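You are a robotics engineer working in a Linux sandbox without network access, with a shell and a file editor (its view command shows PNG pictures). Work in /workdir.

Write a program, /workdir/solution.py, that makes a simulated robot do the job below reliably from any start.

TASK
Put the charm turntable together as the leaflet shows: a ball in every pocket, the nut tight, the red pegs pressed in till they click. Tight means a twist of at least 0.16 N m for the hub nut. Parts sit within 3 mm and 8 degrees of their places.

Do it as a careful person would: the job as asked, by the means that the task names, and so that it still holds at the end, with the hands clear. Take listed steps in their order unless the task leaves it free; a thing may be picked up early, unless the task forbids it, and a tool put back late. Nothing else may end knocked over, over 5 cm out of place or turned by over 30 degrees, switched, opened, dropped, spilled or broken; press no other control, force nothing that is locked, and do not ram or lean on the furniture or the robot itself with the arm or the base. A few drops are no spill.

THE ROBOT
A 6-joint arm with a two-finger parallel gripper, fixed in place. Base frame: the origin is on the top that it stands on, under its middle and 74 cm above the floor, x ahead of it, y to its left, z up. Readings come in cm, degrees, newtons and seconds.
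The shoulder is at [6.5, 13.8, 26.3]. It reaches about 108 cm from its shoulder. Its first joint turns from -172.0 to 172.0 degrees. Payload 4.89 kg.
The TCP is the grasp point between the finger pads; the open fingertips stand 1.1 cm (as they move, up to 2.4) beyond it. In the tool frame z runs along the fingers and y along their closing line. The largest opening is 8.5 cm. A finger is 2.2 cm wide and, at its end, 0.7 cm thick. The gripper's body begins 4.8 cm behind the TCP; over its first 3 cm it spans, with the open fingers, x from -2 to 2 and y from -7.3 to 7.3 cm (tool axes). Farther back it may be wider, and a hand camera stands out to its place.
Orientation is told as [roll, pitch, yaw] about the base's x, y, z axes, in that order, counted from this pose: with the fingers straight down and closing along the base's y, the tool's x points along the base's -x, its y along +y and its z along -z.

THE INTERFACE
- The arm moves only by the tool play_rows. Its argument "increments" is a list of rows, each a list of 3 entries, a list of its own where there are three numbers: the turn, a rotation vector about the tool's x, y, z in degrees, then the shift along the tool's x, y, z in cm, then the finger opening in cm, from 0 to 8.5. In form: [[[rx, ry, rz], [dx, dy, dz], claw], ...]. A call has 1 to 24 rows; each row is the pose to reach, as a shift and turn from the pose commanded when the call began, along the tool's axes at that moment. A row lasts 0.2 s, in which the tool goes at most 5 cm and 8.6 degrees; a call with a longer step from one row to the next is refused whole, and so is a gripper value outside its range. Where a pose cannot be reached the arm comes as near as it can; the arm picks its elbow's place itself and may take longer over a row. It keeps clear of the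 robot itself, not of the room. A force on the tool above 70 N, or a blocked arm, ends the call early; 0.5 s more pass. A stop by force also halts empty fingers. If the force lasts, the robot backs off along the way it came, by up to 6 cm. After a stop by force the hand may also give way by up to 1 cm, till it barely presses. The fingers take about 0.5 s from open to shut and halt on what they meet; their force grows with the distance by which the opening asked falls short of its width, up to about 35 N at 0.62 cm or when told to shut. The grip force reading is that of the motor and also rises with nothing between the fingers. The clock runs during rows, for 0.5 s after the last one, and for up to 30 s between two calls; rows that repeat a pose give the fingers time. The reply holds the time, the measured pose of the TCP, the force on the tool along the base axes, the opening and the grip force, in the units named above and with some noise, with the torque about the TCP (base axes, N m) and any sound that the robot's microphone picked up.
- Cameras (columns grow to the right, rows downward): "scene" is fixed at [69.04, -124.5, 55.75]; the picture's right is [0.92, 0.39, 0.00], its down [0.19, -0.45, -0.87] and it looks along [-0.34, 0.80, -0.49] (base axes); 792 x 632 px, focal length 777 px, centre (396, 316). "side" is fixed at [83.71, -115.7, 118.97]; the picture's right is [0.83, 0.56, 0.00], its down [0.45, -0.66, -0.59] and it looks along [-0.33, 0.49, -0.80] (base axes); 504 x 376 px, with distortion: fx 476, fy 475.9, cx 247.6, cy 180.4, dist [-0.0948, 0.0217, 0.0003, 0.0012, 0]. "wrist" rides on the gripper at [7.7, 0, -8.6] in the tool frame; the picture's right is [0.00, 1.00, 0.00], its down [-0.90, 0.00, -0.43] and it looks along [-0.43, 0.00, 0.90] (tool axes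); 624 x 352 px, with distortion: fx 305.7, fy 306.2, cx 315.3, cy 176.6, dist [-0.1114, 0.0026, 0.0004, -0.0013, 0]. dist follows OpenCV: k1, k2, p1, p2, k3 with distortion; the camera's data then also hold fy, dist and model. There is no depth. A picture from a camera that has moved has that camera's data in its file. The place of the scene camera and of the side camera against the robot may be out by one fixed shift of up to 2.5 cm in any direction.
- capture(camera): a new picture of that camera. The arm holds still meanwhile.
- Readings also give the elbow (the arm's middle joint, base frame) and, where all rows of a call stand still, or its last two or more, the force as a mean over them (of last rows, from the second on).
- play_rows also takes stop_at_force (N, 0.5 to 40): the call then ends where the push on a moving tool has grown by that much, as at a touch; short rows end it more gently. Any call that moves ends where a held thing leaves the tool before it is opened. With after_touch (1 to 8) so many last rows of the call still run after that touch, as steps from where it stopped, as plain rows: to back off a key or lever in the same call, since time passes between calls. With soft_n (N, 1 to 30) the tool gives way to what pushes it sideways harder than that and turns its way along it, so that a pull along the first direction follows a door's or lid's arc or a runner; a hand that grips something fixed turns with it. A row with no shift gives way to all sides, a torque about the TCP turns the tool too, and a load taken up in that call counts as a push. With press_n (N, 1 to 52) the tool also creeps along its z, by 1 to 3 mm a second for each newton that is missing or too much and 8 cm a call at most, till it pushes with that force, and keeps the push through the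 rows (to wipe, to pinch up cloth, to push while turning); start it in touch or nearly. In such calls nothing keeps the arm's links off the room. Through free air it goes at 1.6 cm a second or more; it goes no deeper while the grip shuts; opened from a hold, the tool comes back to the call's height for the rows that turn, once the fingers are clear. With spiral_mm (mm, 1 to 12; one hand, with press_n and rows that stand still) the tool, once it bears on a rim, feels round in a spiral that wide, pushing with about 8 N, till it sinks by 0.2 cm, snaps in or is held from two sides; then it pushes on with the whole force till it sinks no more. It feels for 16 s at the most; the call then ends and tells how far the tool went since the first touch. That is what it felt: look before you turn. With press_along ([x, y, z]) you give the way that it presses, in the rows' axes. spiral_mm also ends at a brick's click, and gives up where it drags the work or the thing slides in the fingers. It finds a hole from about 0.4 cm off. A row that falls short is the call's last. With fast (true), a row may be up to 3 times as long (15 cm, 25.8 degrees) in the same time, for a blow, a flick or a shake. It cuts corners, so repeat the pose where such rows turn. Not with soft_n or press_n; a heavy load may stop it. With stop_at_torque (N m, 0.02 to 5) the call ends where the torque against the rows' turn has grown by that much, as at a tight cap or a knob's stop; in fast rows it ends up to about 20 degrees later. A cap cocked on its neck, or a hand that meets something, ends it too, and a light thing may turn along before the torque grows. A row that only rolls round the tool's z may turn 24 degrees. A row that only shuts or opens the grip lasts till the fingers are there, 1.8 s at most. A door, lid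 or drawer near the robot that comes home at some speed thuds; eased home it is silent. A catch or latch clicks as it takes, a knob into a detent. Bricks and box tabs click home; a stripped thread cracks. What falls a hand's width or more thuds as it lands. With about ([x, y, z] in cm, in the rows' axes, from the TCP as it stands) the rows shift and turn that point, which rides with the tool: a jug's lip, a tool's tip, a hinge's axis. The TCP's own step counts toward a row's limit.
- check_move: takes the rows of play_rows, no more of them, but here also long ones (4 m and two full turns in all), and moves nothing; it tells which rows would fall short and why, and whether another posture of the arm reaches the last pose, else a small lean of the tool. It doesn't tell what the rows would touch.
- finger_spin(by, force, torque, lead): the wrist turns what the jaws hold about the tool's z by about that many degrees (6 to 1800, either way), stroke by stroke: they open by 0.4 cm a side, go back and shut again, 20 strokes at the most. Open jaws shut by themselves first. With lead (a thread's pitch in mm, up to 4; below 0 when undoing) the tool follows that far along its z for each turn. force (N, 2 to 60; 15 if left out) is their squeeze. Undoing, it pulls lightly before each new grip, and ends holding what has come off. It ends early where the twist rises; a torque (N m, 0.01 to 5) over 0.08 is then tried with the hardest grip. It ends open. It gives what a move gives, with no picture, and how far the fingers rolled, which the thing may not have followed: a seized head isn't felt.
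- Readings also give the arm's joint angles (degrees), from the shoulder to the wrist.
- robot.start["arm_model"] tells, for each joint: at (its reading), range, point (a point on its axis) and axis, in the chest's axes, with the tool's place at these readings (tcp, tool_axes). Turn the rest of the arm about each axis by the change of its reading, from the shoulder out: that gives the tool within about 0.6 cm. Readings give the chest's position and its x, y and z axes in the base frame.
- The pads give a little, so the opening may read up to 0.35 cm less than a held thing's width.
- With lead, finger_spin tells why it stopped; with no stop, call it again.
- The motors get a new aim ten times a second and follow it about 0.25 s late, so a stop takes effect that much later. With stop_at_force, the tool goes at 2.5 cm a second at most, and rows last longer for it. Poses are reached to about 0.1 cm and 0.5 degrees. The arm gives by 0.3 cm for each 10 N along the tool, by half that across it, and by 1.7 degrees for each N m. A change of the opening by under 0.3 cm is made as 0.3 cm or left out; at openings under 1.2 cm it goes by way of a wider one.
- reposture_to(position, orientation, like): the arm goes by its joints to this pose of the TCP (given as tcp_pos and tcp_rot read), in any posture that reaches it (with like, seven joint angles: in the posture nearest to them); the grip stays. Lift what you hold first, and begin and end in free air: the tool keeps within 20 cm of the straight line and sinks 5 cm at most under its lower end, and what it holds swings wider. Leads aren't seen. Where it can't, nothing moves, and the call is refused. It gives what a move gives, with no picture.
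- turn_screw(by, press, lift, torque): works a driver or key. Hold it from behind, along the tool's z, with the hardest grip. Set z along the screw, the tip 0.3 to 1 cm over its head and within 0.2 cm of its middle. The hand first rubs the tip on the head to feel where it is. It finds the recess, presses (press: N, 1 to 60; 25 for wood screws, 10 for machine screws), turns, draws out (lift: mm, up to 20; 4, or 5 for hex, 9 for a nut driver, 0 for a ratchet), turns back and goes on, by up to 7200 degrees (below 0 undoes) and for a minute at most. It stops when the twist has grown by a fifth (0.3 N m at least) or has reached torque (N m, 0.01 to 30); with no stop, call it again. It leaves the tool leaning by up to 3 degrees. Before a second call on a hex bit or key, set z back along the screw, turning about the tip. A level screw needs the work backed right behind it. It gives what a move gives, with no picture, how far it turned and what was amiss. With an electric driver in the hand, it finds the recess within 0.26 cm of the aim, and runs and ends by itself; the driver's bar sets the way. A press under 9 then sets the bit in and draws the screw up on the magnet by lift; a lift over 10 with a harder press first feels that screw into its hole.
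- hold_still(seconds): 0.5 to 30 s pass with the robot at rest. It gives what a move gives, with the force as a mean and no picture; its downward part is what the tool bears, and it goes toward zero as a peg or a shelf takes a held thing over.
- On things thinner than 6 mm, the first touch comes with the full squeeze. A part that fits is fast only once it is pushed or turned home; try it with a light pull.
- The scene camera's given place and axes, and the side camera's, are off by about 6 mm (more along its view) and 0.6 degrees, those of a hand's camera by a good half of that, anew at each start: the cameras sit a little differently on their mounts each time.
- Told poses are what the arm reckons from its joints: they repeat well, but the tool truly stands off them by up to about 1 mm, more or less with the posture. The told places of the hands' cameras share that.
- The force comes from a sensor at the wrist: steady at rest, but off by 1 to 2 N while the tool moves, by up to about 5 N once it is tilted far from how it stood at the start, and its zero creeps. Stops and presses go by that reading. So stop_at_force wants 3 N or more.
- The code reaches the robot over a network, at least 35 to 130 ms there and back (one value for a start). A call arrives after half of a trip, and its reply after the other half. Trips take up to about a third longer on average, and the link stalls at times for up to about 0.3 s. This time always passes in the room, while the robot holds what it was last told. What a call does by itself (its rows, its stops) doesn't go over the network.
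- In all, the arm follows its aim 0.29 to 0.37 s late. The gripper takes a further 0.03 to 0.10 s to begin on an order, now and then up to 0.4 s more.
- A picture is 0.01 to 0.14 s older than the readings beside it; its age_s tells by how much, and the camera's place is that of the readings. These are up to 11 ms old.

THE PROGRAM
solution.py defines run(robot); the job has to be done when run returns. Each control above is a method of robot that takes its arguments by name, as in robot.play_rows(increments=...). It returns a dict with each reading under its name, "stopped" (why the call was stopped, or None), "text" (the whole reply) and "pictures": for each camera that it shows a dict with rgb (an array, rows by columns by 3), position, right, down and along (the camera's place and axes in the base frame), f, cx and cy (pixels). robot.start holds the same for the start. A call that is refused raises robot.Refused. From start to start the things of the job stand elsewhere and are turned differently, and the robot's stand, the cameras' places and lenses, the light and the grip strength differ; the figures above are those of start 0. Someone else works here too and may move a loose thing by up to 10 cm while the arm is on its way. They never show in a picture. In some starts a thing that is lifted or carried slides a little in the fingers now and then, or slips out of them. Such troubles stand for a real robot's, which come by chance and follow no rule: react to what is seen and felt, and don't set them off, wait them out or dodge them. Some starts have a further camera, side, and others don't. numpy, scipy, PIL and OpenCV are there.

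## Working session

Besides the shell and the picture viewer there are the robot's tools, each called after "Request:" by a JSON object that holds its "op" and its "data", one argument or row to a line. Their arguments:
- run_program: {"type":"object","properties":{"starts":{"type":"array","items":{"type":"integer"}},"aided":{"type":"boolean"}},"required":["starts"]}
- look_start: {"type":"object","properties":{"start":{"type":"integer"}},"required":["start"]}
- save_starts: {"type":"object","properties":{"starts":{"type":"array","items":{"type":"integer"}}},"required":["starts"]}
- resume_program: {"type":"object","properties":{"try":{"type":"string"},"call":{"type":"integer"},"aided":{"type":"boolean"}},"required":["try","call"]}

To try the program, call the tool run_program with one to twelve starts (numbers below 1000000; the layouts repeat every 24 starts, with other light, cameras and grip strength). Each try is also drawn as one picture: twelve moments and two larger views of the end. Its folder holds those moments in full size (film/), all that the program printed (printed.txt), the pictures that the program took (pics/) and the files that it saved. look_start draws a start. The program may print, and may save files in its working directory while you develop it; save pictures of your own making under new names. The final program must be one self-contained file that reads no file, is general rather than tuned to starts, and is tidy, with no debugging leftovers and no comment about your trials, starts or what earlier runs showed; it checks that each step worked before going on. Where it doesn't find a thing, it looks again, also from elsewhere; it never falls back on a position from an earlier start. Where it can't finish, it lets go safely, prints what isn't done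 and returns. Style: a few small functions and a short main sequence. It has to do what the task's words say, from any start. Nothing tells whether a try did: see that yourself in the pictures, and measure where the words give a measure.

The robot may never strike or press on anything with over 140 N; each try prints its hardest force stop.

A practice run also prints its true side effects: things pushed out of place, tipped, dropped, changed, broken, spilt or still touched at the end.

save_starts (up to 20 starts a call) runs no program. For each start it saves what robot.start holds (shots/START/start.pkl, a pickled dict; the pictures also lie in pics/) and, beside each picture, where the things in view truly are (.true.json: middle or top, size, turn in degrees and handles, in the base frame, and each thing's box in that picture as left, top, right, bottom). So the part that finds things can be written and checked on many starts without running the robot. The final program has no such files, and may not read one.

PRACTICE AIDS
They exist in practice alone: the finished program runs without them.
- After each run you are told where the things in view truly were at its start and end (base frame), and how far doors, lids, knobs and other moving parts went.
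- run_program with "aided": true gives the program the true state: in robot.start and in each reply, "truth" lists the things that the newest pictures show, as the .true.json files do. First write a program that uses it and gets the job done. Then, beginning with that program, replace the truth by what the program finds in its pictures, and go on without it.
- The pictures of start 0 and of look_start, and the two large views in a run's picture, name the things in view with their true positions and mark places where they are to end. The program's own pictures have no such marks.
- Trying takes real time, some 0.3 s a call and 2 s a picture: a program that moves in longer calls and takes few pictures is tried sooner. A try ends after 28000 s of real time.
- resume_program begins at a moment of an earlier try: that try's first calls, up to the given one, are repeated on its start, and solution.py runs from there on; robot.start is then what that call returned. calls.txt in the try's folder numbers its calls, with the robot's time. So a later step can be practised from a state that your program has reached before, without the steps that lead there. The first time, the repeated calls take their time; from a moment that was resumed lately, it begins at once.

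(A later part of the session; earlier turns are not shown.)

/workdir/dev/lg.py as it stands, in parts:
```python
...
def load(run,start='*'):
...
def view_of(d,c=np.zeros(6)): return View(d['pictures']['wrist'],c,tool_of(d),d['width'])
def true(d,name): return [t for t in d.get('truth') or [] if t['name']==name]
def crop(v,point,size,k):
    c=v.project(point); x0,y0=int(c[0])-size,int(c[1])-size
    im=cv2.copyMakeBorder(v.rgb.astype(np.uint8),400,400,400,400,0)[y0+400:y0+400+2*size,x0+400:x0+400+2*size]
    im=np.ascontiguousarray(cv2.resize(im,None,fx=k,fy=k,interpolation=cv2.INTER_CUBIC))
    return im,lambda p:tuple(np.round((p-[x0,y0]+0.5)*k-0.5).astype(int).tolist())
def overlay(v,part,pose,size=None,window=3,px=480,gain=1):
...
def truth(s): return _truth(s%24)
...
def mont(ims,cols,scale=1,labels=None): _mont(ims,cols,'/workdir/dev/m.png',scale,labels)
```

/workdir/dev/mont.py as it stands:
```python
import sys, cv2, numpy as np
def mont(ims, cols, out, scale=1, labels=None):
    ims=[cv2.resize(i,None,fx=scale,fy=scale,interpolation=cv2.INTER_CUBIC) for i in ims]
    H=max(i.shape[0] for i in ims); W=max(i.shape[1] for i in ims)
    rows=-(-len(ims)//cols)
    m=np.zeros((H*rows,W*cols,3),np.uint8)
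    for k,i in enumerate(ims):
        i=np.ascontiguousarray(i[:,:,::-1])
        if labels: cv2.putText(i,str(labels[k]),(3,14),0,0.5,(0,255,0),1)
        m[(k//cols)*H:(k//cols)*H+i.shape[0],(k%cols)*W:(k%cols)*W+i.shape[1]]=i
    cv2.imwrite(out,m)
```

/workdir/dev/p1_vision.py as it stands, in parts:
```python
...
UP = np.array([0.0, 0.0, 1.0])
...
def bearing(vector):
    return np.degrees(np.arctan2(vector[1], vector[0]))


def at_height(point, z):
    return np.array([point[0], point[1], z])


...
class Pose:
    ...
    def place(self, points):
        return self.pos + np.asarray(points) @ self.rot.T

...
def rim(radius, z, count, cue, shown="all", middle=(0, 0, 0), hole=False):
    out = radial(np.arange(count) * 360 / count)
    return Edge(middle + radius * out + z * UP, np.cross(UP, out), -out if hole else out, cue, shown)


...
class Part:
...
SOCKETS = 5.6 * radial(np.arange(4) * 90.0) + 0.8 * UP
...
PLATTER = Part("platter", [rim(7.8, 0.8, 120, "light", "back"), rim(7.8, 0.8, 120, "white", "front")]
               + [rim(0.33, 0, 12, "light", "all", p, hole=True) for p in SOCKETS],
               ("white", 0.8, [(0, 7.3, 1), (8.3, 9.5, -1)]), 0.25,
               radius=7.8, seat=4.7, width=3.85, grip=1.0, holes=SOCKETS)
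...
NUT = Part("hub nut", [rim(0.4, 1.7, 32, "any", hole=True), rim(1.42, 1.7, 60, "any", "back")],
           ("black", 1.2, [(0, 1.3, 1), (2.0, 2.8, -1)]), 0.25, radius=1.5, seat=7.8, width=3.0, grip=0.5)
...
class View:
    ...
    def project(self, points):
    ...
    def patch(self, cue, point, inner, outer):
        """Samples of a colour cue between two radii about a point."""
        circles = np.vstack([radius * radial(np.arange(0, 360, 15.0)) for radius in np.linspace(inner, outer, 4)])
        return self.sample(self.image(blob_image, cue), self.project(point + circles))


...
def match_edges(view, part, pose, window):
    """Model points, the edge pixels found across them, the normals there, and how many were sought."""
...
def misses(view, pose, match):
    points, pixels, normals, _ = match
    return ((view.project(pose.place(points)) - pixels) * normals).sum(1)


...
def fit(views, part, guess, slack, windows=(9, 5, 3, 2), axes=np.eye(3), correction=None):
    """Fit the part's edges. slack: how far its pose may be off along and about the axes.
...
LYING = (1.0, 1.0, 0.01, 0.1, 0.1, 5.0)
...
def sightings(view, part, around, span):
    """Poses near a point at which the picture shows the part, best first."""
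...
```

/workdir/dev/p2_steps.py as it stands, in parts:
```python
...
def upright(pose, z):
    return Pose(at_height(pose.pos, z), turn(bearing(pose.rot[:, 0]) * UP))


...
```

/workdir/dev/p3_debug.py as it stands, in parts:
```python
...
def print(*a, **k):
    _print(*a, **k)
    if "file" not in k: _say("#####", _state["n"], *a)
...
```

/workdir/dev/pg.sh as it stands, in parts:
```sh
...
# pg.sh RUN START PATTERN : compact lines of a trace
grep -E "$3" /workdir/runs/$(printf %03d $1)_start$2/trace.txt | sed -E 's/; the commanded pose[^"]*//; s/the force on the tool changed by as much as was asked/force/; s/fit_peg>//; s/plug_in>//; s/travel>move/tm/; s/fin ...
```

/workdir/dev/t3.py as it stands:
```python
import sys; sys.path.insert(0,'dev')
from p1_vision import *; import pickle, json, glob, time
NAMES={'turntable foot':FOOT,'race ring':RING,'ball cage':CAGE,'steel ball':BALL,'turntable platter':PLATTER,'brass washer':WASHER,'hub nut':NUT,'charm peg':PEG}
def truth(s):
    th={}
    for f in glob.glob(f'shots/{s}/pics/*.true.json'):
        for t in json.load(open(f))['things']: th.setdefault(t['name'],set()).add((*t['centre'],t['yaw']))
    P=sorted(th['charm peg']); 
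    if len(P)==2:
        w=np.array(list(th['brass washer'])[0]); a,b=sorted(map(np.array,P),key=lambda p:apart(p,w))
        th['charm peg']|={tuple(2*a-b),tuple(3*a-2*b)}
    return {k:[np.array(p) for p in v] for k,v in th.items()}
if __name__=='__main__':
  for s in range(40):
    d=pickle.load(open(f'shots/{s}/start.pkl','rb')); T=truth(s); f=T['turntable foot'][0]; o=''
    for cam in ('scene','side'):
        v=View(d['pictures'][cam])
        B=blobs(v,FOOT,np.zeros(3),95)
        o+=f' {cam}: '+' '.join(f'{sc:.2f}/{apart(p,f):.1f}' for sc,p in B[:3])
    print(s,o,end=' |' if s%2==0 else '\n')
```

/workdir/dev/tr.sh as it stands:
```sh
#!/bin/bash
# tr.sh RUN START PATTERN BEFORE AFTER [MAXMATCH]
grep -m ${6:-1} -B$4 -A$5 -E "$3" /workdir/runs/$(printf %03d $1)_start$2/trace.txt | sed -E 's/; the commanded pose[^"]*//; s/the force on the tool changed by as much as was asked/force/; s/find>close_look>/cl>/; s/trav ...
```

Request:
{"op": "run_program", "data": {
  "starts": [0,14,35,9],
  "aided": true
}}

```text
start 0: the program ran to its end; ended at 1403 s after 651 calls; force stops 0; side effects: none; picture: runs/026_start0/film.png
truly, at the start (base frame, cm): turntable foot middle [26.9, -49.5, 4.6], turned 98.0 degrees; race ring middle [21.3, -68.1, 1.2], turned 104.0 degrees; ball cage middle [39.8, -67.8, 0.8], turned 88.0 degrees; steel ball middle [45.5, -39.7, 1.9], turned 94.0 degrees; steel ball middle [45.2, -35.5, 1.9], turned 94.0 degrees; steel ball middle [44.9, -31.3, 1.9], turned 94.0 degrees; steel ball middle [44.6, -27.1, 1.9], turned 94.0 degrees; steel ball middle [41.4, -40.0, 1.9], turned 94.0 degrees; steel ball middle [41.0, -35.8, 1.9], turned 94.0 degrees; steel ball middle [40.7, -31.6, 1.9], turned 94.0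 degrees; steel ball middle [40.4, -27.4, 1.9], turned 94.0 degrees; turntable platter middle [21.8, -28.1, 1.3], turned 104.0 degrees; brass washer middle [21.9, -80.1, 2.3], turned 90.0 degrees; hub nut middle [40.4, -56.9, 0.9], turned 62.0 degrees; charm peg middle [43.4, -80.2, 2.9], turned 90.0 degrees; charm peg middle [38.4, -80.2, 2.9], turned 90.0 degrees
truly, at the end (base frame, cm): turntable foot middle [26.9, -49.5, 4.6], turned 98.0 degrees; race ring middle [26.9, -49.5, 2.9], turned 113.0 degrees; ball cage middle [27.0, -49.5, 3.9], turned 79.0 degrees; steel ball middle [24.6, -45.8, 3.9], turned 68.0 degrees; turntable platter middle [26.9, -49.4, 6.0], turned 119.0 degrees; brass washer middle [26.9, -49.4, 7.5], turned 97.0 degrees; hub nut middle [26.9, -49.5, 8.7], turned -98.0 degrees; charm peg middle [32.3, -51.0, 7.0], turned 127.0 degrees; charm peg middle [21.5, -47.9, 7.0], turned 125.0 degrees; charm peg middle [28.5, -44.0, 7.0], turned 89.0 degrees; charm peg middle [25.4, -54.8, 7.0], turned 91.0 degrees; ring rest middle [21.5, -68.1, 0.5], turned 104.0 degrees; ball block middle [42.9, -33.6, 0.7], turned 95.0 degrees; peg block middle [31.9, -80.2, 1.3], turned 90.0 degrees; turntable leaflet middle [-6.3, -51.6, 13.3], turned 94.0 degrees
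peg: the peg was not found
Not done: peg

start 14: the program ran to its end; ended at 1245 s after 618 calls; force stops 0; side effects: none; picture: runs/026_start14/film.png
truly, at the start (base frame, cm): turntable foot middle [27.5, -47.8, 4.6], turned 91.0 degrees; race ring middle [17.0, -67.2, 1.2], turned 114.0 degrees; ball cage middle [35.8, -64.3, 0.8], turned 104.0 degrees; steel ball middle [43.1, -30.6, 1.9], turned 105.0 degrees; steel ball middle [42.0, -26.5, 1.9], turned 105.0 degrees; steel ball middle [41.0, -22.5, 1.9], turned 105.0 degrees; steel ball middle [39.9, -18.4, 1.9], turned 105.0 degrees; steel ball middle [39.0, -31.7, 1.9], turned 105.0 degrees; steel ball middle [38.0, -27.6, 1.9], turned 105.0 degrees; steel ball middle [36.9, -23.5, 1.9], turned 105.0 degrees; steel ball middle [35.8, -19.5, 1.9], turned 105.0 degrees; turntable platter middle [22.8, -26.1, 1.3], turned 88.0 degrees; brass washer middle [19.3, -80.6, 2.3], turned 71.0 degrees; hub nut middle [38.2, -49.9, 0.9], turned 90.0 degrees; charm peg middle [39.6, -87.5, 2.9], turned 71.0 degrees; charm peg middle [34.9, -85.9, 2.9], turned 71.0 degrees
truly, at the end (base frame, cm): turntable foot middle [27.5, -47.8, 4.6], turned 91.0 degrees; race ring middle [27.4, -47.8, 2.9], turned 125.0 degrees; ball cage middle [27.5, -47.8, 3.9], turned 102.0 degrees; turntable platter middle [27.4, -47.8, 6.0], turned 88.0 degrees; brass washer middle [27.4, -47.8, 7.5], turned 76.0 degrees; hub nut middle [27.5, -47.8, 8.7], turned -105.0 degrees; charm peg middle [23.3, -51.6, 7.0], turned 35.0 degrees; charm peg middle [31.5, -44.0, 7.0], turned 41.0 degrees; charm peg middle [31.3, -51.9, 7.0], turned 83.0 degrees; charm peg middle [23.6, -43.7, 7.0], turned 85.0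 degrees; ring rest middle [17.1, -67.1, 0.5], turned 113.0 degrees; turntable leaflet middle [-4.3, -51.8, 13.3], turned 87.0 degrees; ball block middle [39.3, -25.2, 0.7], turned 105.0 degrees; peg block middle [28.8, -83.8, 1.3], turned 71.0 degrees
peg: the arm did not get through
peg: the peg did not click

start 35: the program ran to its end; ended at 835 s after 463 calls; force stops 0; side effects: none; picture: runs/026_start35/film.png
truly, at the start (base frame, cm): turntable foot middle [28.3, 40.9, 4.6], turned -136.0 degrees; race ring middle [48.9, 45.2, 1.2], turned -142.0 degrees; ball cage middle [32.5, 58.9, 0.8], turned -136.0 degrees; steel ball middle [7.8, 40.9, 1.9], turned -112.0 degrees; steel ball middle [6.3, 37.0, 1.9], turned -112.0 degrees; steel ball middle [4.7, 33.1, 1.9], turned -112.0 degrees; steel ball middle [3.2, 29.2, 1.9], turned -112.0 degrees; steel ball middle [11.7, 39.3, 1.9], turned -112.0 degrees; steel ball middle [10.2, 35.4, 1.9], turned -112.0 degrees; steel ball middle [8.6, 31.5, 1.9], turned -112.0 degrees; steel ball middle [7.1, 27.6, 1.9], turned -112.0 degrees; turntable platter middle [17.5, 16.2, 1.3], turned -126.0 degrees; brass washer middle [51.3, 58.6, 2.3], turned -162.0 degrees; hub nut middle [23.4, 52.0, 0.9], turned -113.0 degrees; charm peg middle [44.8, 79.1, 2.9], turned -162.0 degrees; charm peg middle [46.3, 74.3, 2.9], turned -162.0 degrees
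truly, at the end (base frame, cm): turntable foot middle [28.3, 40.9, 4.6], turned -136.0 degrees; race ring middle [28.3, 40.8, 2.9], turned -132.0 degrees; ball cage middle [28.2, 40.9, 3.9], turned -147.0 degrees; steel ball middle [25.9, 44.7, 3.9], turned -68.0 degrees; steel ball middle [27.3, 36.7, 3.9], turned -126.0 degrees; steel ball middle [32.5, 40.1, 3.9], turned -169.0 degrees; steel ball middle [30.6, 37.2, 3.9], turned -91.0 degrees; steel ball middle [31.9, 43.3, 3.9], turned -121.0 degrees; steel ball middle [24.6, 38.5, 3.9], turned -125.0 degrees; steel ball middle [29.2, 45.3, 3.9], turned -128.0 degrees; steel ball middle [24.0, 41.9, 3.9], turned -155.0 degrees; turntable platter middle [28.3, 41.0, 6.0], turned -95.0 degrees; brass washer middle [28.3, 40.9, 7.5], turned -159.0 degrees; hub nut middle [29.5, 44.9, 6.3], turned 126.0 degrees; charm peg middle [44.8, 79.1, 2.9], turned -162.0 degrees; charm peg middle [46.3, 74.3, 2.9], turned -162.0 degrees
hub nut: the hub nut is not tight on the washer
hub nut: the hub nut was not found
Not done: hub nut, peg

start 9: the program ran to its end; ended at 1366 s after 643 calls; force stops 0; side effects: none; picture: runs/026_start9/film.png
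truly, at the start (base frame, cm): turntable foot middle [26.3, -47.1, 4.6], turned 98.0 degrees; race ring middle [13.9, -67.8, 1.2], turned 102.0 degrees; ball cage middle [34.4, -67.2, 0.8], turned 83.0 degrees; steel ball middle [39.6, -28.7, 1.9], turned 79.0 degrees; steel ball middle [40.5, -24.6, 1.9], turned 79.0 degrees; steel ball middle [41.3, -20.5, 1.9], turned 79.0 degrees; steel ball middle [42.1, -16.4, 1.9], turned 79.0 degrees; steel ball middle [35.5, -27.9, 1.9], turned 79.0 degrees; steel ball middle [36.3, -23.8, 1.9], turned 79.0 degrees; steel ball middle [37.1, -19.7, 1.9], turned 79.0 degrees; steel ball middle [38.0, -15.6, 1.9], turned 79.0 degrees; turntable platter middle [21.6, -25.7, 1.3], turned 92.0 degrees; brass washer middle [10.1, -79.9, 2.3], turned 87.0 degrees; hub nut middle [40.6, -47.8, 0.9], turned 55.0 degrees; charm peg middle [31.6, -81.2, 2.9], turned 87.0 degrees; charm peg middle [26.6, -80.9, 2.9], turned 87.0 degrees
truly, at the end (base frame, cm): turntable foot middle [26.3, -47.0, 4.6], turned 98.0 degrees; race ring middle [26.2, -47.1, 2.9], turned 114.0 degrees; ball cage middle [26.3, -47.1, 3.9], turned 78.0 degrees; steel ball middle [25.4, -51.4, 3.9], turned 54.0 degrees; steel ball middle [23.9, -43.4, 3.9], turned 54.0 degrees; steel ball middle [22.6, -49.5, 3.9], turned 8.0 degrees; steel ball middle [30.7, -48.0, 3.9], turned 97.0 degrees; steel ball middle [22.0, -46.2, 3.9], turned 113.0 degrees; steel ball middle [27.2, -42.8, 3.9], turned 60.0 degrees; steel ball middle [30.0, -44.6, 3.9], turned 14.0 degrees; steel ball middle [28.7, -50.8, 3.9], turned 50.0 degrees; turntable platter middle [26.3, -47.1, 6.0], turned 100.0 degrees; brass washer middle [26.3, -47.1, 7.5], turned 108.0 degrees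; hub nut middle [26.3, -47.0, 8.7], turned -144.0 degrees; charm peg middle [29.5, -42.5, 7.0], turned 70.0 degrees; charm peg middle [31.0, -50.3, 7.0], turned 113.0 degrees
peg: the peg was not found
Not done: peg
```

```bash
cd /workdir && for s in 0 14 35 9; do echo == $s; grep -E "#####|snap|thud" runs/026_start$s/trace.txt | sed -E 's/ t [0-9.]+ / /; s/ T \[[^]]*\]//' | cut -c1-170; done
```

```text
== 0
386 fit_peg>plug_in>press_home>move 5  [28.65, -44.13, 9.85] [0.4, -0.1, -84.1] F [0.5, -0.7, 7.8] w 0.39 30.5 ['heard: snap']
420 fit_peg>plug_in>press_home>move 5  [21.57, -47.81, 9.93] [-0.3, -0.2, -44.0] F [-0.2, -0.6, 15.0] w 0.39 30.0 ['heard: snap']
449 fit_peg>plug_in>press_home>move 5  [25.33, -54.79, 9.88] [-0.4, -0.1, -83.6] F [0.0, -1.4, 13.5] w 0.39 31.0 ['heard: snap']
495 fit_peg>plug_in>press_home>move 5  [32.27, -51.12, 9.81] [-0.3, 0.1, -39.2] F [-0.9, -0.4, 14.3] w 0.39 30.5 ['heard: snap']
##### 650 peg: the peg was not found
##### 650 Not done: peg
== 14
366 fit_peg>plug_in>press_home>move 5  [31.68, -43.89, 9.88] [-0.2, -4.0, -110.9] F [1.9, 2.0, 25.1] w 0.41 29.8 ['heard: snap']
393 fit_peg>plug_in>press_home>move 5  [23.52, -43.83, 9.8] [-0.2, -0.2, -71.4] F [-2.1, 1.2, 23.7] w 0.41 29.8 ['heard: snap']
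423 fit_peg>plug_in>press_home>move 5  [23.6, -51.54, 9.92] [-0.1, -10.4, -112.2] F [-0.7, -1.4, 19.9] w 0.41 30.3 ['heard: snap']
##### 441 peg: the arm did not get through
##### 560 peg: the peg did not click
611 fit_peg>plug_in>press_home>move 5  [31.28, -52.02, 9.76] [-0.6, -0.4, -70.9] F [-4.5, 3.9, 27.4] w 0.41 29.9 ['heard: snap']
== 35
##### 347 hub nut: the hub nut is not tight on the washer
##### 462 hub nut: the hub nut was not found
##### 462 Not done: hub nut, peg
== 9
373 fit_peg>plug_in>press_home>move 5  [29.93, -42.74, 9.85] [0.4, -0.6, -103.5] F [0.1, 0.6, 15.8] w 0.38 33.0 ['heard: snap']
404 fit_peg>plug_in>press_home>move 5  [21.87, -43.51, 9.85] [-0.2, -0.8, -65.4] F [-0.1, 0.1, 13.5] w 0.38 32.4 ['heard: snap']
436 fit_peg>plug_in>press_home>move 5  [22.82, -51.39, 9.82] [0.1, 0.0, -104.5] F [0.0, 0.3, 15.3] w 0.38 33.1 ['heard: snap']
463 fit_peg>plug_in>press_home>move 5  [30.61, -50.73, 9.78] [-0.4, -0.3, -64.5] F [-1.0, 1.1, 24.1] w 0.38 32.9 ['heard: snap']
##### 642 peg: the peg was not found
##### 642 Not done: peg
```

```bash
cd /workdir && W=200 dev/tr.sh 26 35 "#####" 32 22
```

```text
321 fos>inspect>look>tm 3  t 560.4 [29.66, 42.26, 20.0] [-0.1, 0.0, 44.8] F [0.0, 0.5, -1.1] w 3.99 0.1 
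322 PIC 77 fos>inspect>look
     inspect washer [28.32 40.82  7.3 ] tilt 0.0 [('TRUE', [28.3, 40.9, 7.5], [7.3, 7.7], 0)]
323 fit_nut>find>follow_hints>close_look>look>tm 17  t 567.4 [16.15, 48.66, 14.99] [0.1, 0.2, -66.0] F [0.0, 0.0, -0.8] w 4.33 0.0 
324 PIC 78 fit_nut>find>follow_hints>close_look>look
325 fit_nut>find>follow_hints>close_look>look>tm 4  t 569.0 [23.44, 51.91, 14.99] [-0.1, -0.2, -66.0] F [-0.2, 0.3, -0.2] w 4.33 0.1 
326 fit_nut>find>follow_hints>close_look>look>tm 10 {'saf': 8} t 573.1 [23.37, 51.9, 6.88] [0.0, -0.2, -66.0] F [-0.4, 0.3, -0.3] w 4.33 0.1 
327 PIC 79 fit_nut>find>follow_hints>close_look>look
     fit measure hub nut [23.42 51.96 -0.14] tilt 0.0 share 0.97 moved [0.   0.   0.01] [('TRUE', [23.4, 52.0, 0.9], [0.0, 1.7], 0)] 
     measure hub nut [23.39 52.03  0.  ] tilt 0.0 [('TRUE', [23.4, 52.0, 0.9], [0.0, 1.7], 0)]
328 fit_nut>grasp>tm 2 {'saf': 8} t 574.6 [23.35, 52.08, 6.89] [0.2, 0.3, -66.0] F [-0.1, 0.8, -0.3] w 4.33 0.1 
329 fit_nut>grasp>move 10 {'saf': 5} t 577.3 [23.38, 52.02, 2.86] [-0.1, -0.2, -66.5] F [-0.8, -0.5, 0.0] w 4.33 0.0 
330 fit_nut>grasp>grip 3  t 578.7 [23.38, 52.01, 2.86] [-0.1, -0.2, -66.5] F [-1.0, -0.1, -0.2] w 2.93 28.3 
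331 fit_nut>start_nut>lift>move 5  t 580.4 [23.37, 52.0, 4.87] [-0.1, -0.2, -66.5] F [-0.2, 0.2, -1.3] w 2.93 27.8 
332 fit_nut>start_nut>inspect>look>travel>rise>move 6  t 582.3 [23.43, 51.94, 14.98] [-0.1, -0.3, -66.5] F [-0.7, 0.1, -0.4] w 2.93 27.7 
333 fit_nut>start_nut>inspect>look>tm 17  t 586.4 [29.75, 42.33, 19.97] [0.0, 0.0, 44.8] F [-0.6, 0.4, -0.7] w 2.93 27.4 
334 PIC 80 fit_nut>start_nut>inspect>look
     inspect platter [28.32 40.88  4.67] tilt 0.3 [('TRUE', [28.3, 40.9, 6.0], [4.7, 7.3], 0)]
335 fit_nut>start_nut>bring>tm 12  t 589.7 [28.31, 40.97, 14.97] [-0.1, -0.2, 114.4] F [-0.3, 0.2, -0.7] w 2.93 27.6 
336 fit_nut>start_nut>bring>tm 4 {'saf': 8} t 591.4 [28.27, 40.86, 12.92] [0.3, -0.5, 114.9] F [-0.7, 0.5, -0.8] w 2.93 27.1 
337 PIC 81 fit_nut>start_nut>bring>measure_hold>look
     fit measure_hold hub nut [28.31 40.74 10.06] tilt 0.5 share 0.73 moved [ 0.05 -0.11 -0.  ] [('TRUE', [28.3, 40.9, 10.9], [10.0, 11.7], 0)] 
338 fit_nut>start_nut>bring>settle>move 2  t 592.6 [28.2, 41.07, 12.8] [-0.1, -0.2, 114.9] F [-0.2, 0.6, -0.2] w 2.93 28.2 
339 fit_nut>start_nut>bring>settle>move 2  t 593.7 [28.28, 40.96, 12.9] [-0.1, -0.2, 114.4] F [-0.9, 0.3, 0.0] w 2.93 28.1 
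340 fit_nut>start_nut>bring>settle>move 2  t 594.8 [28.27, 41.05, 12.86] [-0.1, -0.2, 114.9] F [0.1, 0.3, -0.8] w 2.93 27.9 
341 fit_nut>start_nut>lower>move 8 {'saf': 4.0} t 596.5 [28.26, 41.05, 12.04] [-0.1, -0.2, 114.9] F [-0.2, -0.9, -0.1] w 2.93 27.7 ["stopped in row 5: force"]
342 fit_nut>start_nut 21 {'press_n': 5} t 601.4 [28.29, 41.08, 12.05] [0.4, 0.0, -32.4] F [1.1, -1.5, 4.2] w 2.93 27.8 
343 fit_nut>screw 0 {'by': 1800, 'lead': np.float64(1.25), 'torque': 0.24} t 620.1 [28.36, 41.09, 11.72] [-0.2, -0.7, 88.1] F [-0.3, 0.3, -0.7] w 0.0 25.7 ['fingers rolled: 60.0', 'strokes: 1', 'stopp
344 fit_nut>screw 0 {'by': 1800, 'lead': np.float64(1.25), 'torque': 0.24} t 622.2 [28.36, 41.09, 11.72] [-0.2, -0.7, 88.1] F [-0.2, 0.4, -0.7] w 0.0 25.1 ['fingers rolled: 0.0', 'strokes: 0', 'stoppe
345 fit_nut>screw 0 {'by': 1800, 'lead': np.float64(1.25), 'torque': 0.24} t 624.4 [28.36, 41.09, 11.72] [-0.2, -0.7, 88.1] F [-0.3, 0.2, -0.4] w 0.0 25.1 ['fingers rolled: 0.0', 'strokes: 0', 'stoppe
346 fit_nut>screw 0 {'by': 1800, 'lead': np.float64(1.25), 'torque': 0.24} t 626.6 [28.36, 41.09, 11.72] [-0.2, -0.7, 88.1] F [-0.4, 0.2, -0.4] w 0.0 25.0 ['fingers rolled: 0.0', 'strokes: 0', 'stoppe
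347 fit_nut>rise>move 3  t 627.9 [28.32, 41.07, 15.03] [-0.2, -0.7, 88.1] F [-0.3, 1.6, -1.0] w 0.0 24.9 
##### 347 hub nut: the hub nut is not tight on the washer
348 recover>measure_axis>find_turntable>rise>move 5  t 629.6 [28.3, 41.04, 30.0] [-0.2, -0.7, 88.1] F [-0.4, 0.2, -1.3] w 0.0 25.4 
349 recover>measure_axis>find_turntable>look>tm 8  t 631.9 [28.37, 40.95, 29.96] [0.0, -0.2, 44.6] F [-0.7, -0.1, -1.0] w 0.0 25.5 
350 PIC 82 recover>measure_axis>find_turntable>look
351 recover>measure_axis>look>tm 14  t 635.7 [28.35, 40.84, 19.74] [-0.5, 0.0, -45.2] F [-0.4, 0.3, -0.3] w 0.0 25.6 
352 PIC 83 recover>measure_axis>look
353 recover>measure_axis>look>tm 23  t 641.1 [28.32, 40.86, 19.7] [-0.4, -0.2, 106.8] F [0.0, -0.2, -0.6] w 0.0 25.6 
354 recover>measure_axis>look>tm 5  t 642.8 [28.37, 40.95, 19.68] [-0.1, 0.2, 134.7] F [0.0, 0.1, -0.8] w 0.0 25.2 
355 PIC 84 recover>measure_axis>look
     fit measure_axis platter [28.34 40.92  4.72] tilt 0.0 share 0.86 moved [-0.03  0.03  0.02] [('TRUE', [28.3, 41.0, 6.0], [4.7, 7.3], 0)] 
356 fit_nut>find>follow_hints>close_look>look>tm 14  t 646.5 [34.0, 35.35, 14.95] [0.4, 0.1, 44.9] F [-0.7, 0.2, 0.1] w 4.37 0.0 
357 PIC 85 fit_nut>find>follow_hints>close_look>look
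358 fit_nut>find>follow_hints>close_look>look>tm 4  t 648.1 [28.28, 41.1, 15.07] [-0.4, 0.2, 44.9] F [-0.2, 0.3, -0.7] w 4.37 0.0 
359 PIC 86 fit_nut>find>follow_hints>close_look>look
     fit measure hub nut [29.42 44.81  4.81] tilt 0.0 share 0.47 moved [ 0.06 -0.13  0.44] [('TRUE', [29.5, 44.9, 6.3], [5.5, 7.2], 180)] 
     measure hub nut [29.42 44.81  4.81] tilt 0.0 [('TRUE', [29.5, 44.9, 6.3], [5.5, 7.2], 180)]
360 fit_nut>find>follow_hints>close_look>look>tm 23  t 654.6 [37.19, 42.63, 14.93] [-0.1, 0.0, -105.6] F [-0.5, 0.7, -0.6] w 4.37 0.0 
361 PIC 87 fit_nut>find>follow_hints>close_look>look
362 fit_nut>find>follow_hints>close_look>look>tm 4  t 656.2 [29.37, 44.88, 15.02] [0.0, 0.0, -106.0] F [0.4, -0.2, -0.8] w 4.37 0.0 
363 PIC 88 fit_nut>find>follow_hints>close_look>look
364 fit_nut>find>follow_hints>close_look>look>tm 7  t 659.9 [30.69, 55.29, 14.97] [0.0, 0.0, -65.7] F [-0.4, 0.4, 0.2] w 4.37 0.1 
365 PIC 89 fit_nut>find>follow_hints>close_look>look
366 fit_nut>find>follow_hints>close_look>look>tm 4  t 661.5 [23.3, 52.0, 15.09] [0.1, 0.1, -66.2] F [-0.3, 0.6, -0.6] w 4.37 0.1 
```

```bash
cd /workdir && for r in 021_start0 021_start14 021_start2 021_start35 026_start0 026_start14 026_start9 026_start35; do echo == $r; grep -E "fit measure_hold hub|start_nut>lower|start_nut 21|fit_nut>screw|fit_nut>grasp>grip|measure hub nut \[.*\] tilt 0.0 \[" runs/$r/trace.txt | head -7 | sed -E 's/; the commanded pose[^"]*//; s/the force on the tool changed by as much as was asked/force/; s/ T \[[^]]*\]//; s/ t [0-9.]+ / /; s/\{.by.*\}//; s/fit_nut>//' | cut -c1-210; done
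```

```text
== 021_start0
     measure hub nut [ 40.44 -56.95   0.  ] tilt 0.0 [('TRUE', [40.4, -56.9, 0.9], [0.0, 1.7], 0)]
342 grasp>grip 3  [40.48, -56.93, 2.87] [-0.4, 0.2, 150.8] F [-0.5, -1.0, 1.0] w 3.0 31.5 
     fit measure_hold hub nut [ 26.97 -49.41  10.02] tilt 0.2 share 0.66 moved [-0.    0.01 -0.01] [('TRUE', [27.0, -49.4, 10.9], [10.0, 11.8], 1)] 
351 start_nut>lower>move 8 {'stop_at_force': 4.0} [26.85, -49.5, 11.97] [-0.5, 0.1, -11.5] F [-1.1, -0.5, 0.4] w 3.0 32.3 ["stopped in row 6: force"]
352 start_nut 21 {'press_n': 5} [26.96, -49.46, 11.37] [-0.1, -0.3, -158.5] F [2.0, 1.8, 3.9] w 3.0 31.8 
353 screw 0  [26.85, -49.48, 11.01] [-0.3, -0.3, 131.4] F [-0.1, -1.3, 0.6] w 4.49 0.2 ['fingers rolled: 970.0', 'strokes: 6']
354 screw 0  [26.86, -49.49, 10.73] [-0.5, 0.4, 131.2] F [0.1, -0.8, 1.0] w 4.49 0.0 ['fingers rolled: 900.0', 'strokes: 6']
== 021_start14
     measure hub nut [ 38.23 -49.88   0.  ] tilt 0.0 [('TRUE', [38.2, -49.9, 0.9], [0.0, 1.7], 0)]
352 grasp>grip 3  [38.24, -49.87, 2.83] [0.0, 0.2, 168.9] F [-0.8, -0.2, 0.8] w 2.92 28.5 
     fit measure_hold hub nut [ 27.57 -47.78   9.98] tilt 0.1 share 0.81 moved [-0.01 -0.01 -0.01] [('TRUE', [27.6, -47.8, 10.9], [10.0, 11.7], 0)] 
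360 start_nut>lower>move 8 {'stop_at_force': 4.0} [27.56, -47.79, 11.98] [-0.1, 0.2, -10.6] F [-0.7, -0.3, 1.5] w 2.89 27.1 ["stopped in row 6: force"]
361 start_nut 21 {'press_n': 5} [27.55, -47.83, 11.33] [-0.3, 0.1, -157.5] F [-1.9, 0.6, 5.8] w 2.89 27.0 
362 screw 0  [27.49, -47.84, 11.05] [-0.1, -0.2, 132.6] F [-0.4, -0.4, 0.4] w 4.4 0.2 ['fingers rolled: 970.0', 'strokes: 6']
363 screw 0  [27.48, -47.81, 10.66] [-0.1, 0.1, 133.3] F [-0.8, -0.8, 0.2] w 4.4 0.0 ['fingers rolled: 900.0', 'strokes: 6']
== 021_start2
     measure hub nut [ 43.97 -49.14   0.  ] tilt 0.0 [('TRUE', [44.0, -49.2, 0.9], [0.0, 1.7], 0)]
332 grasp>grip 3  [43.91, -49.16, 2.9] [-0.1, -0.1, -65.0] F [0.5, 0.2, 0.2] w 2.99 27.9 
     fit measure_hold hub nut [ 22.5  -45.44  10.01] tilt 0.4 share 0.79 moved [-0.03  0.01 -0.01] [('TRUE', [22.6, -45.4, 10.9], [10.0, 11.8], 0)] 
340 start_nut>lower>move 8 {'stop_at_force': 4.0} [22.5, -45.4, 11.44] [-0.3, -0.4, -16.3] F [0.1, 1.0, 0.6] w 2.99 28.2 ["stopped in row 8: force"]
341 start_nut 21 {'press_n': 5} [22.57, -45.39, 11.39] [0.3, 0.1, -163.3] F [2.8, -0.8, 5.3] w 2.99 27.8 
342 screw 0  [22.51, -45.4, 11.11] [0.0, -0.4, 126.6] F [-0.5, 0.5, -0.3] w 4.46 0.0 ['fingers rolled: 970.0', 'strokes: 6']
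343 screw 0  [22.53, -45.44, 10.73] [-0.1, 0.1, 126.5] F [-0.3, 0.7, -0.3] w 4.46 0.1 ['fingers rolled: 900.0', 'strokes: 6']
== 021_start35
     measure hub nut [23.42 52.    0.  ] tilt 0.0 [('TRUE', [23.4, 52.0, 0.9], [0.0, 1.7], 0)]
346 grasp>grip 3  [23.42, 52.04, 2.87] [0.1, 0.2, -66.2] F [-0.3, 0.5, 0.6] w 2.93 28.2 
     fit measure_hold hub nut [28.27 40.83  9.98] tilt 0.3 share 0.66 moved [ 0.03 -0.07 -0.01] [('TRUE', [28.2, 41.0, 10.8], [10.0, 11.7], 0)] 
356 start_nut>lower>move 8 {'stop_at_force': 4.0} [28.32, 40.85, 11.45] [-0.1, 0.0, 114.3] F [-0.2, -0.4, 1.3] w 2.93 27.8 ["stopped in row 8: force"]
357 start_nut 21 {'press_n': 5} [28.22, 40.94, 11.38] [-0.2, 0.0, -32.4] F [-3.1, 4.7, 3.0] w 2.93 27.8 
358 screw 0  [28.28, 40.83, 11.0] [-0.5, -0.6, -102.9] F [0.3, 0.1, -0.8] w 4.41 0.1 ['fingers rolled: 970.0', 'strokes: 6']
359 screw 0  [28.25, 40.93, 10.62] [0.5, 0.2, -102.8] F [-0.2, 0.0, 0.0] w 4.41 0.0 ['fingers rolled: 900.0', 'strokes: 6']
== 026_start0
     measure hub nut [ 40.45 -56.97   0.  ] tilt 0.0 [('TRUE', [40.4, -56.9, 0.9], [0.0, 1.7], 0)]
339 grasp>grip 3  [40.41, -56.97, 2.79] [-0.3, -0.1, 150.8] F [-0.5, -0.4, 1.4] w 3.0 31.6 
     fit measure_hold hub nut [ 26.91 -49.4   10.02] tilt 0.0 share 0.66 moved [ 0.02  0.03 -0.  ] [('TRUE', [27.0, -49.4, 10.9], [10.0, 11.7], 0)] 
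350 start_nut>lower>move 8 {'stop_at_force': 4.0} [26.85, -49.44, 11.34] [-0.3, 0.0, -11.3] F [-0.5, -1.4, 1.2] w 3.0 31.4 ["stopped in row 8: force"]
351 start_nut 21 {'press_n': 5} [26.94, -49.5, 11.31] [0.0, -0.2, -158.3] F [2.1, 1.5, 6.7] w 3.0 32.0 
352 screw 0  [26.88, -49.51, 11.06] [-0.8, -0.2, 132.0] F [0.3, -0.4, 0.3] w 4.49 0.1 ['fingers rolled: 970.0', 'strokes: 6']
353 screw 0  [26.84, -49.44, 10.68] [-0.8, 0.0, 131.6] F [0.1, -0.6, 0.7] w 4.49 0.1 ['fingers rolled: 900.0', 'strokes: 6']
== 026_start14
     measure hub nut [ 38.23 -49.87   0.  ] tilt 0.0 [('TRUE', [38.2, -49.9, 0.9], [0.0, 1.7], 0)]
324 grasp>grip 3  [38.24, -49.91, 2.88] [0.2, 0.0, 169.1] F [-0.6, -0.4, 0.9] w 2.92 27.9 
     fit measure_hold hub nut [ 27.47 -47.83  10.  ] tilt 0.1 share 0.79 moved [-0.  0. -0.] [('TRUE', [27.6, -47.8, 10.9], [10.0, 11.7], 0)] 
332 start_nut>lower>move 8 {'stop_at_force': 4.0} [27.45, -47.85, 11.93] [0.0, 0.1, -10.6] F [-0.7, 0.1, -0.1] w 2.92 27.8 ["stopped in row 6: force"]
333 start_nut 21 {'press_n': 5} [27.53, -47.81, 11.38] [-0.1, 0.1, -157.9] F [-1.3, 1.2, 6.3] w 2.92 27.1 
334 screw 0  [27.47, -47.82, 11.1] [0.0, -0.1, 132.7] F [-0.7, -0.8, 0.1] w 4.4 0.1 ['fingers rolled: 970.0', 'strokes: 6']
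335 screw 0  [27.44, -47.73, 10.72] [0.0, -0.1, 133.0] F [-0.7, -0.8, 0.5] w 4.4 0.0 ['fingers rolled: 900.0', 'strokes: 6']
== 026_start9
     measure hub nut [ 40.61 -47.83   0.  ] tilt 0.0 [('TRUE', [40.6, -47.8, 0.9], [0.0, 1.7], 0)]
335 grasp>grip 3  [40.59, -47.86, 2.9] [0.2, -0.4, 177.0] F [-0.5, 0.4, 0.7] w 3.01 33.8 
     fit measure_hold hub nut [ 26.28 -47.04   9.99] tilt 0.3 share 0.77 moved [-0.02  0.01 -0.  ] [('TRUE', [26.4, -47.1, 10.8], [10.0, 11.7], 0)] 
343 start_nut>lower>move 8 {'stop_at_force': 4.0} [26.3, -47.03, 11.46] [0.0, -0.4, -11.7] F [-0.5, 0.5, 0.7] w 2.91 31.7 ["stopped in row 8: force"]
344 start_nut 21 {'press_n': 5} [26.32, -47.03, 11.41] [0.1, 0.0, -158.6] F [-0.5, 1.1, 3.3] w 2.91 32.3 
345 screw 0  [26.31, -47.02, 11.11] [0.0, 0.2, 131.7] F [-0.3, 0.5, 0.1] w 4.42 0.0 ['fingers rolled: 970.0', 'strokes: 6']
346 screw 0  [26.32, -47.02, 10.78] [0.3, 0.1, 131.5] F [-0.2, 0.0, 0.5] w 4.42 0.0 ['fingers rolled: 900.0', 'strokes: 6']
== 026_start35
     measure hub nut [23.39 52.03  0.  ] tilt 0.0 [('TRUE', [23.4, 52.0, 0.9], [0.0, 1.7], 0)]
330 grasp>grip 3  [23.38, 52.01, 2.86] [-0.1, -0.2, -66.5] F [-1.0, -0.1, -0.2] w 2.93 28.3 
     fit measure_hold hub nut [28.31 40.74 10.06] tilt 0.5 share 0.73 moved [ 0.05 -0.11 -0.  ] [('TRUE', [28.3, 40.9, 10.9], [10.0, 11.7], 0)] 
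341 start_nut>lower>move 8 {'stop_at_force': 4.0} [28.26, 41.05, 12.04] [-0.1, -0.2, 114.9] F [-0.2, -0.9, -0.1] w 2.93 27.7 ["stopped in row 5: force"]
342 start_nut 21 {'press_n': 5} [28.29, 41.08, 12.05] [0.4, 0.0, -32.4] F [1.1, -1.5, 4.2] w 2.93 27.8 
343 screw 0  [28.36, 41.09, 11.72] [-0.2, -0.7, 88.1] F [-0.3, 0.3, -0.7] w 0.0 25.7 ['fingers rolled: 60.0', 'strokes: 1', 'stopped: the grip shut on nothing']
344 screw 0  [28.36, 41.09, 11.72] [-0.2, -0.7, 88.1] F [-0.2, 0.4, -0.7] w 0.0 25.1 ['fingers rolled: 0.0', 'strokes: 0', 'stopped: the jaws are shut, and hold nothing']
```

```bash
cd /workdir && cat > dev/t14.py <<'E'
exec(open('/workdir/dev/lg.py').read())
ims=[]
for r,s in ((26,35),(26,0),(26,14),(26,9)):
    L,c=load(r,s)
    for t,d in L:
        if 'start_nut>bring>measure_hold' in t:
            v=view_of(d,c); T=true(d,'hub nut')[0]
            pose=Pose(np.array([*T['centre'][:2],T['foot_top_z'][0]]))
            ims.append(overlay(v,NUT,pose,size=70,px=420,gain=1.6)); break
L,c=load(26,35)
for k in (85,86):
    t,d=L[k]; v=view_of(d,c); im,_=crop(v,np.array([29.5,44.9,6.3]),70,3); ims.append(np.clip(im*1.3,0,255).astype(np.uint8))
mont(ims,3)
E
python3 dev/t14.py
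```

```text
(no output)
```

View /workdir/dev/m.png

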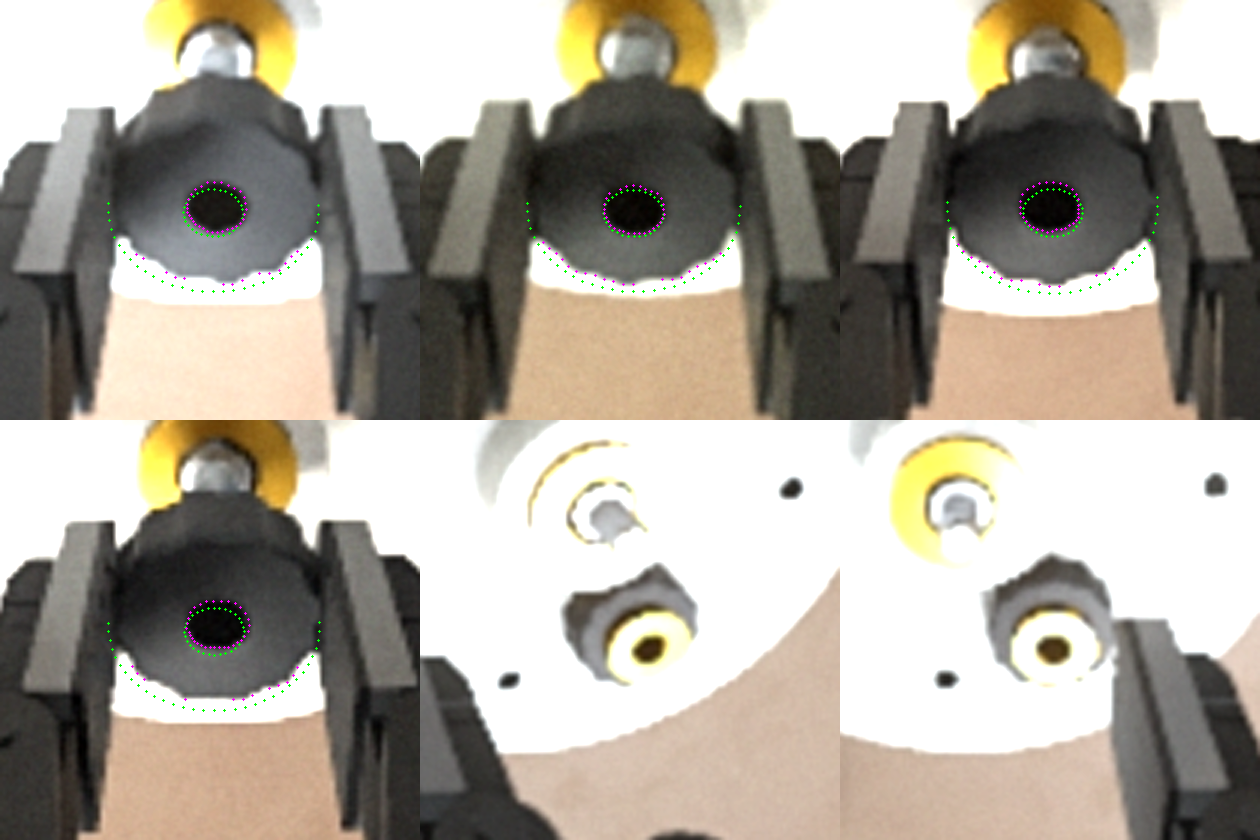

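```bash
cd /workdir && cat > dev/t15.py <<'E'
exec(open('/workdir/dev/lg.py').read())
S=[]
for r,s in ((26,35),(26,0),(26,14),(26,9),(21,0),(21,14),(21,2),(21,35),(20,14),(20,2)):
    L,c=load(r,s)
    for t,d in L:
        if 'fit_nut' in t and ('measure_hold' in t or 'close_look' in t) and true(d,'hub nut'):
            T=true(d,'hub nut')[0]
            if T['tilt']>2 or 3<T['centre'][2]<10: continue
            S.append((view_of(d,c),Pose(np.array([*T['centre'][:2],T['foot_top_z'][0]])),'hold' in t))
print(len(S))
for name,r0,mk in (('hole',0.4,lambda r,z:rim(r,z,32,'any',hole=True)),('rim',1.42,lambda r,z:rim(r,z,60,'any','back'))):
    x=np.array([r0,1.65])
    for w in (5,4,3,3):
        P=Part('n',[mk(*x)],None,0,1); M=[match_edges(v,P,p,w) for v,p,_ in S]; x0=x.copy()
        def res(x):
            return np.concatenate([misses(v,p,(np.c_[m[0][:,:2]*x[0]/x0[0],np.full(len(m[0]),x[1])],*m[1:])) for (v,p,_),m in zip(S,M)])
        x=least_squares(res,x,loss='soft_l1').x
    print(name,x.round(3),np.abs(res(x)).mean())
E
python3 dev/t15.py
cat > dev/t16.py <<'E'
exec(open('/workdir/dev/lg.py').read())
ims=[]
for r,s in ((26,0),(26,9),(26,14)):
    L,c=load(r,s); ax=at_height(truth(s)['turntable foot'][0],0)
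    P=[(t,d) for t,d in L if 'fit_peg>holes' in t]
    for t,d in P:
        v=view_of(d,c); pose=sightings(v,PLATTER,ax+4.7*UP,3)[0]; pose,_=fit([v],PLATTER,upright(pose,4.7),LYING,(3,2))
        H=pose.place(SOCKETS)
        print(s,t[:4],[round(float(np.median(v.patch('red',h+UP,0.1,0.4))),2) for h in H],round(bearing(pose.rot[:,0]),1))
    im,f=crop(v,ax+5.5*UP,130,2)
    for h in H: cv2.circle(im,f(v.project(h+UP)),3,(0,255,0),-1)
    ims.append(im)
mont(ims,3)
E
python3 dev/t16.py
```

```text
30
hole [0.401 1.624] 0.5627835745560487
rim [1.463 1.496] 0.5550515352816162
0 359  [0.1, 0.1, 0.1, 0.1] 71.3
0 392  [0.26, 0.1, 0.1, 0.1] 70.8
0 426  [0.29, 0.33, 0.1, 0.1] 73.2
0 455  [0.3, 0.35, 0.38, 0.1] 74.5
0 501  [0.37, 0.18, 0.38, 0.36] 77.3
9 352  [0.1, 0.1, 0.1, 0.1] 51.1
9 379  [0.29, 0.1, 0.1, 0.1] 49.8
9 410  [0.26, 0.41, 0.1, 0.1] 50.6
9 442  [0.25, 0.39, 0.42, 0.1] 50.2
9 469  [0.41, 0.2, 0.41, 0.37] 59.2
14 341  [0.1, 0.1, 0.1, 0.1] 43.0
14 372  [0.33, 0.1, 0.1, 0.1] 43.8
14 399  [0.36, 0.24, 0.1, 0.1] 43.6
14 429  [0.21, 0.43, 0.4, 0.1] 41.0
14 459  [0.3, 0.4, 0.43, 0.1] 44.1
14 578  [0.35, 0.37, 0.42, 0.1] 44.0
14 617  [0.29, 0.42, 0.4, 0.39] 39.7
```

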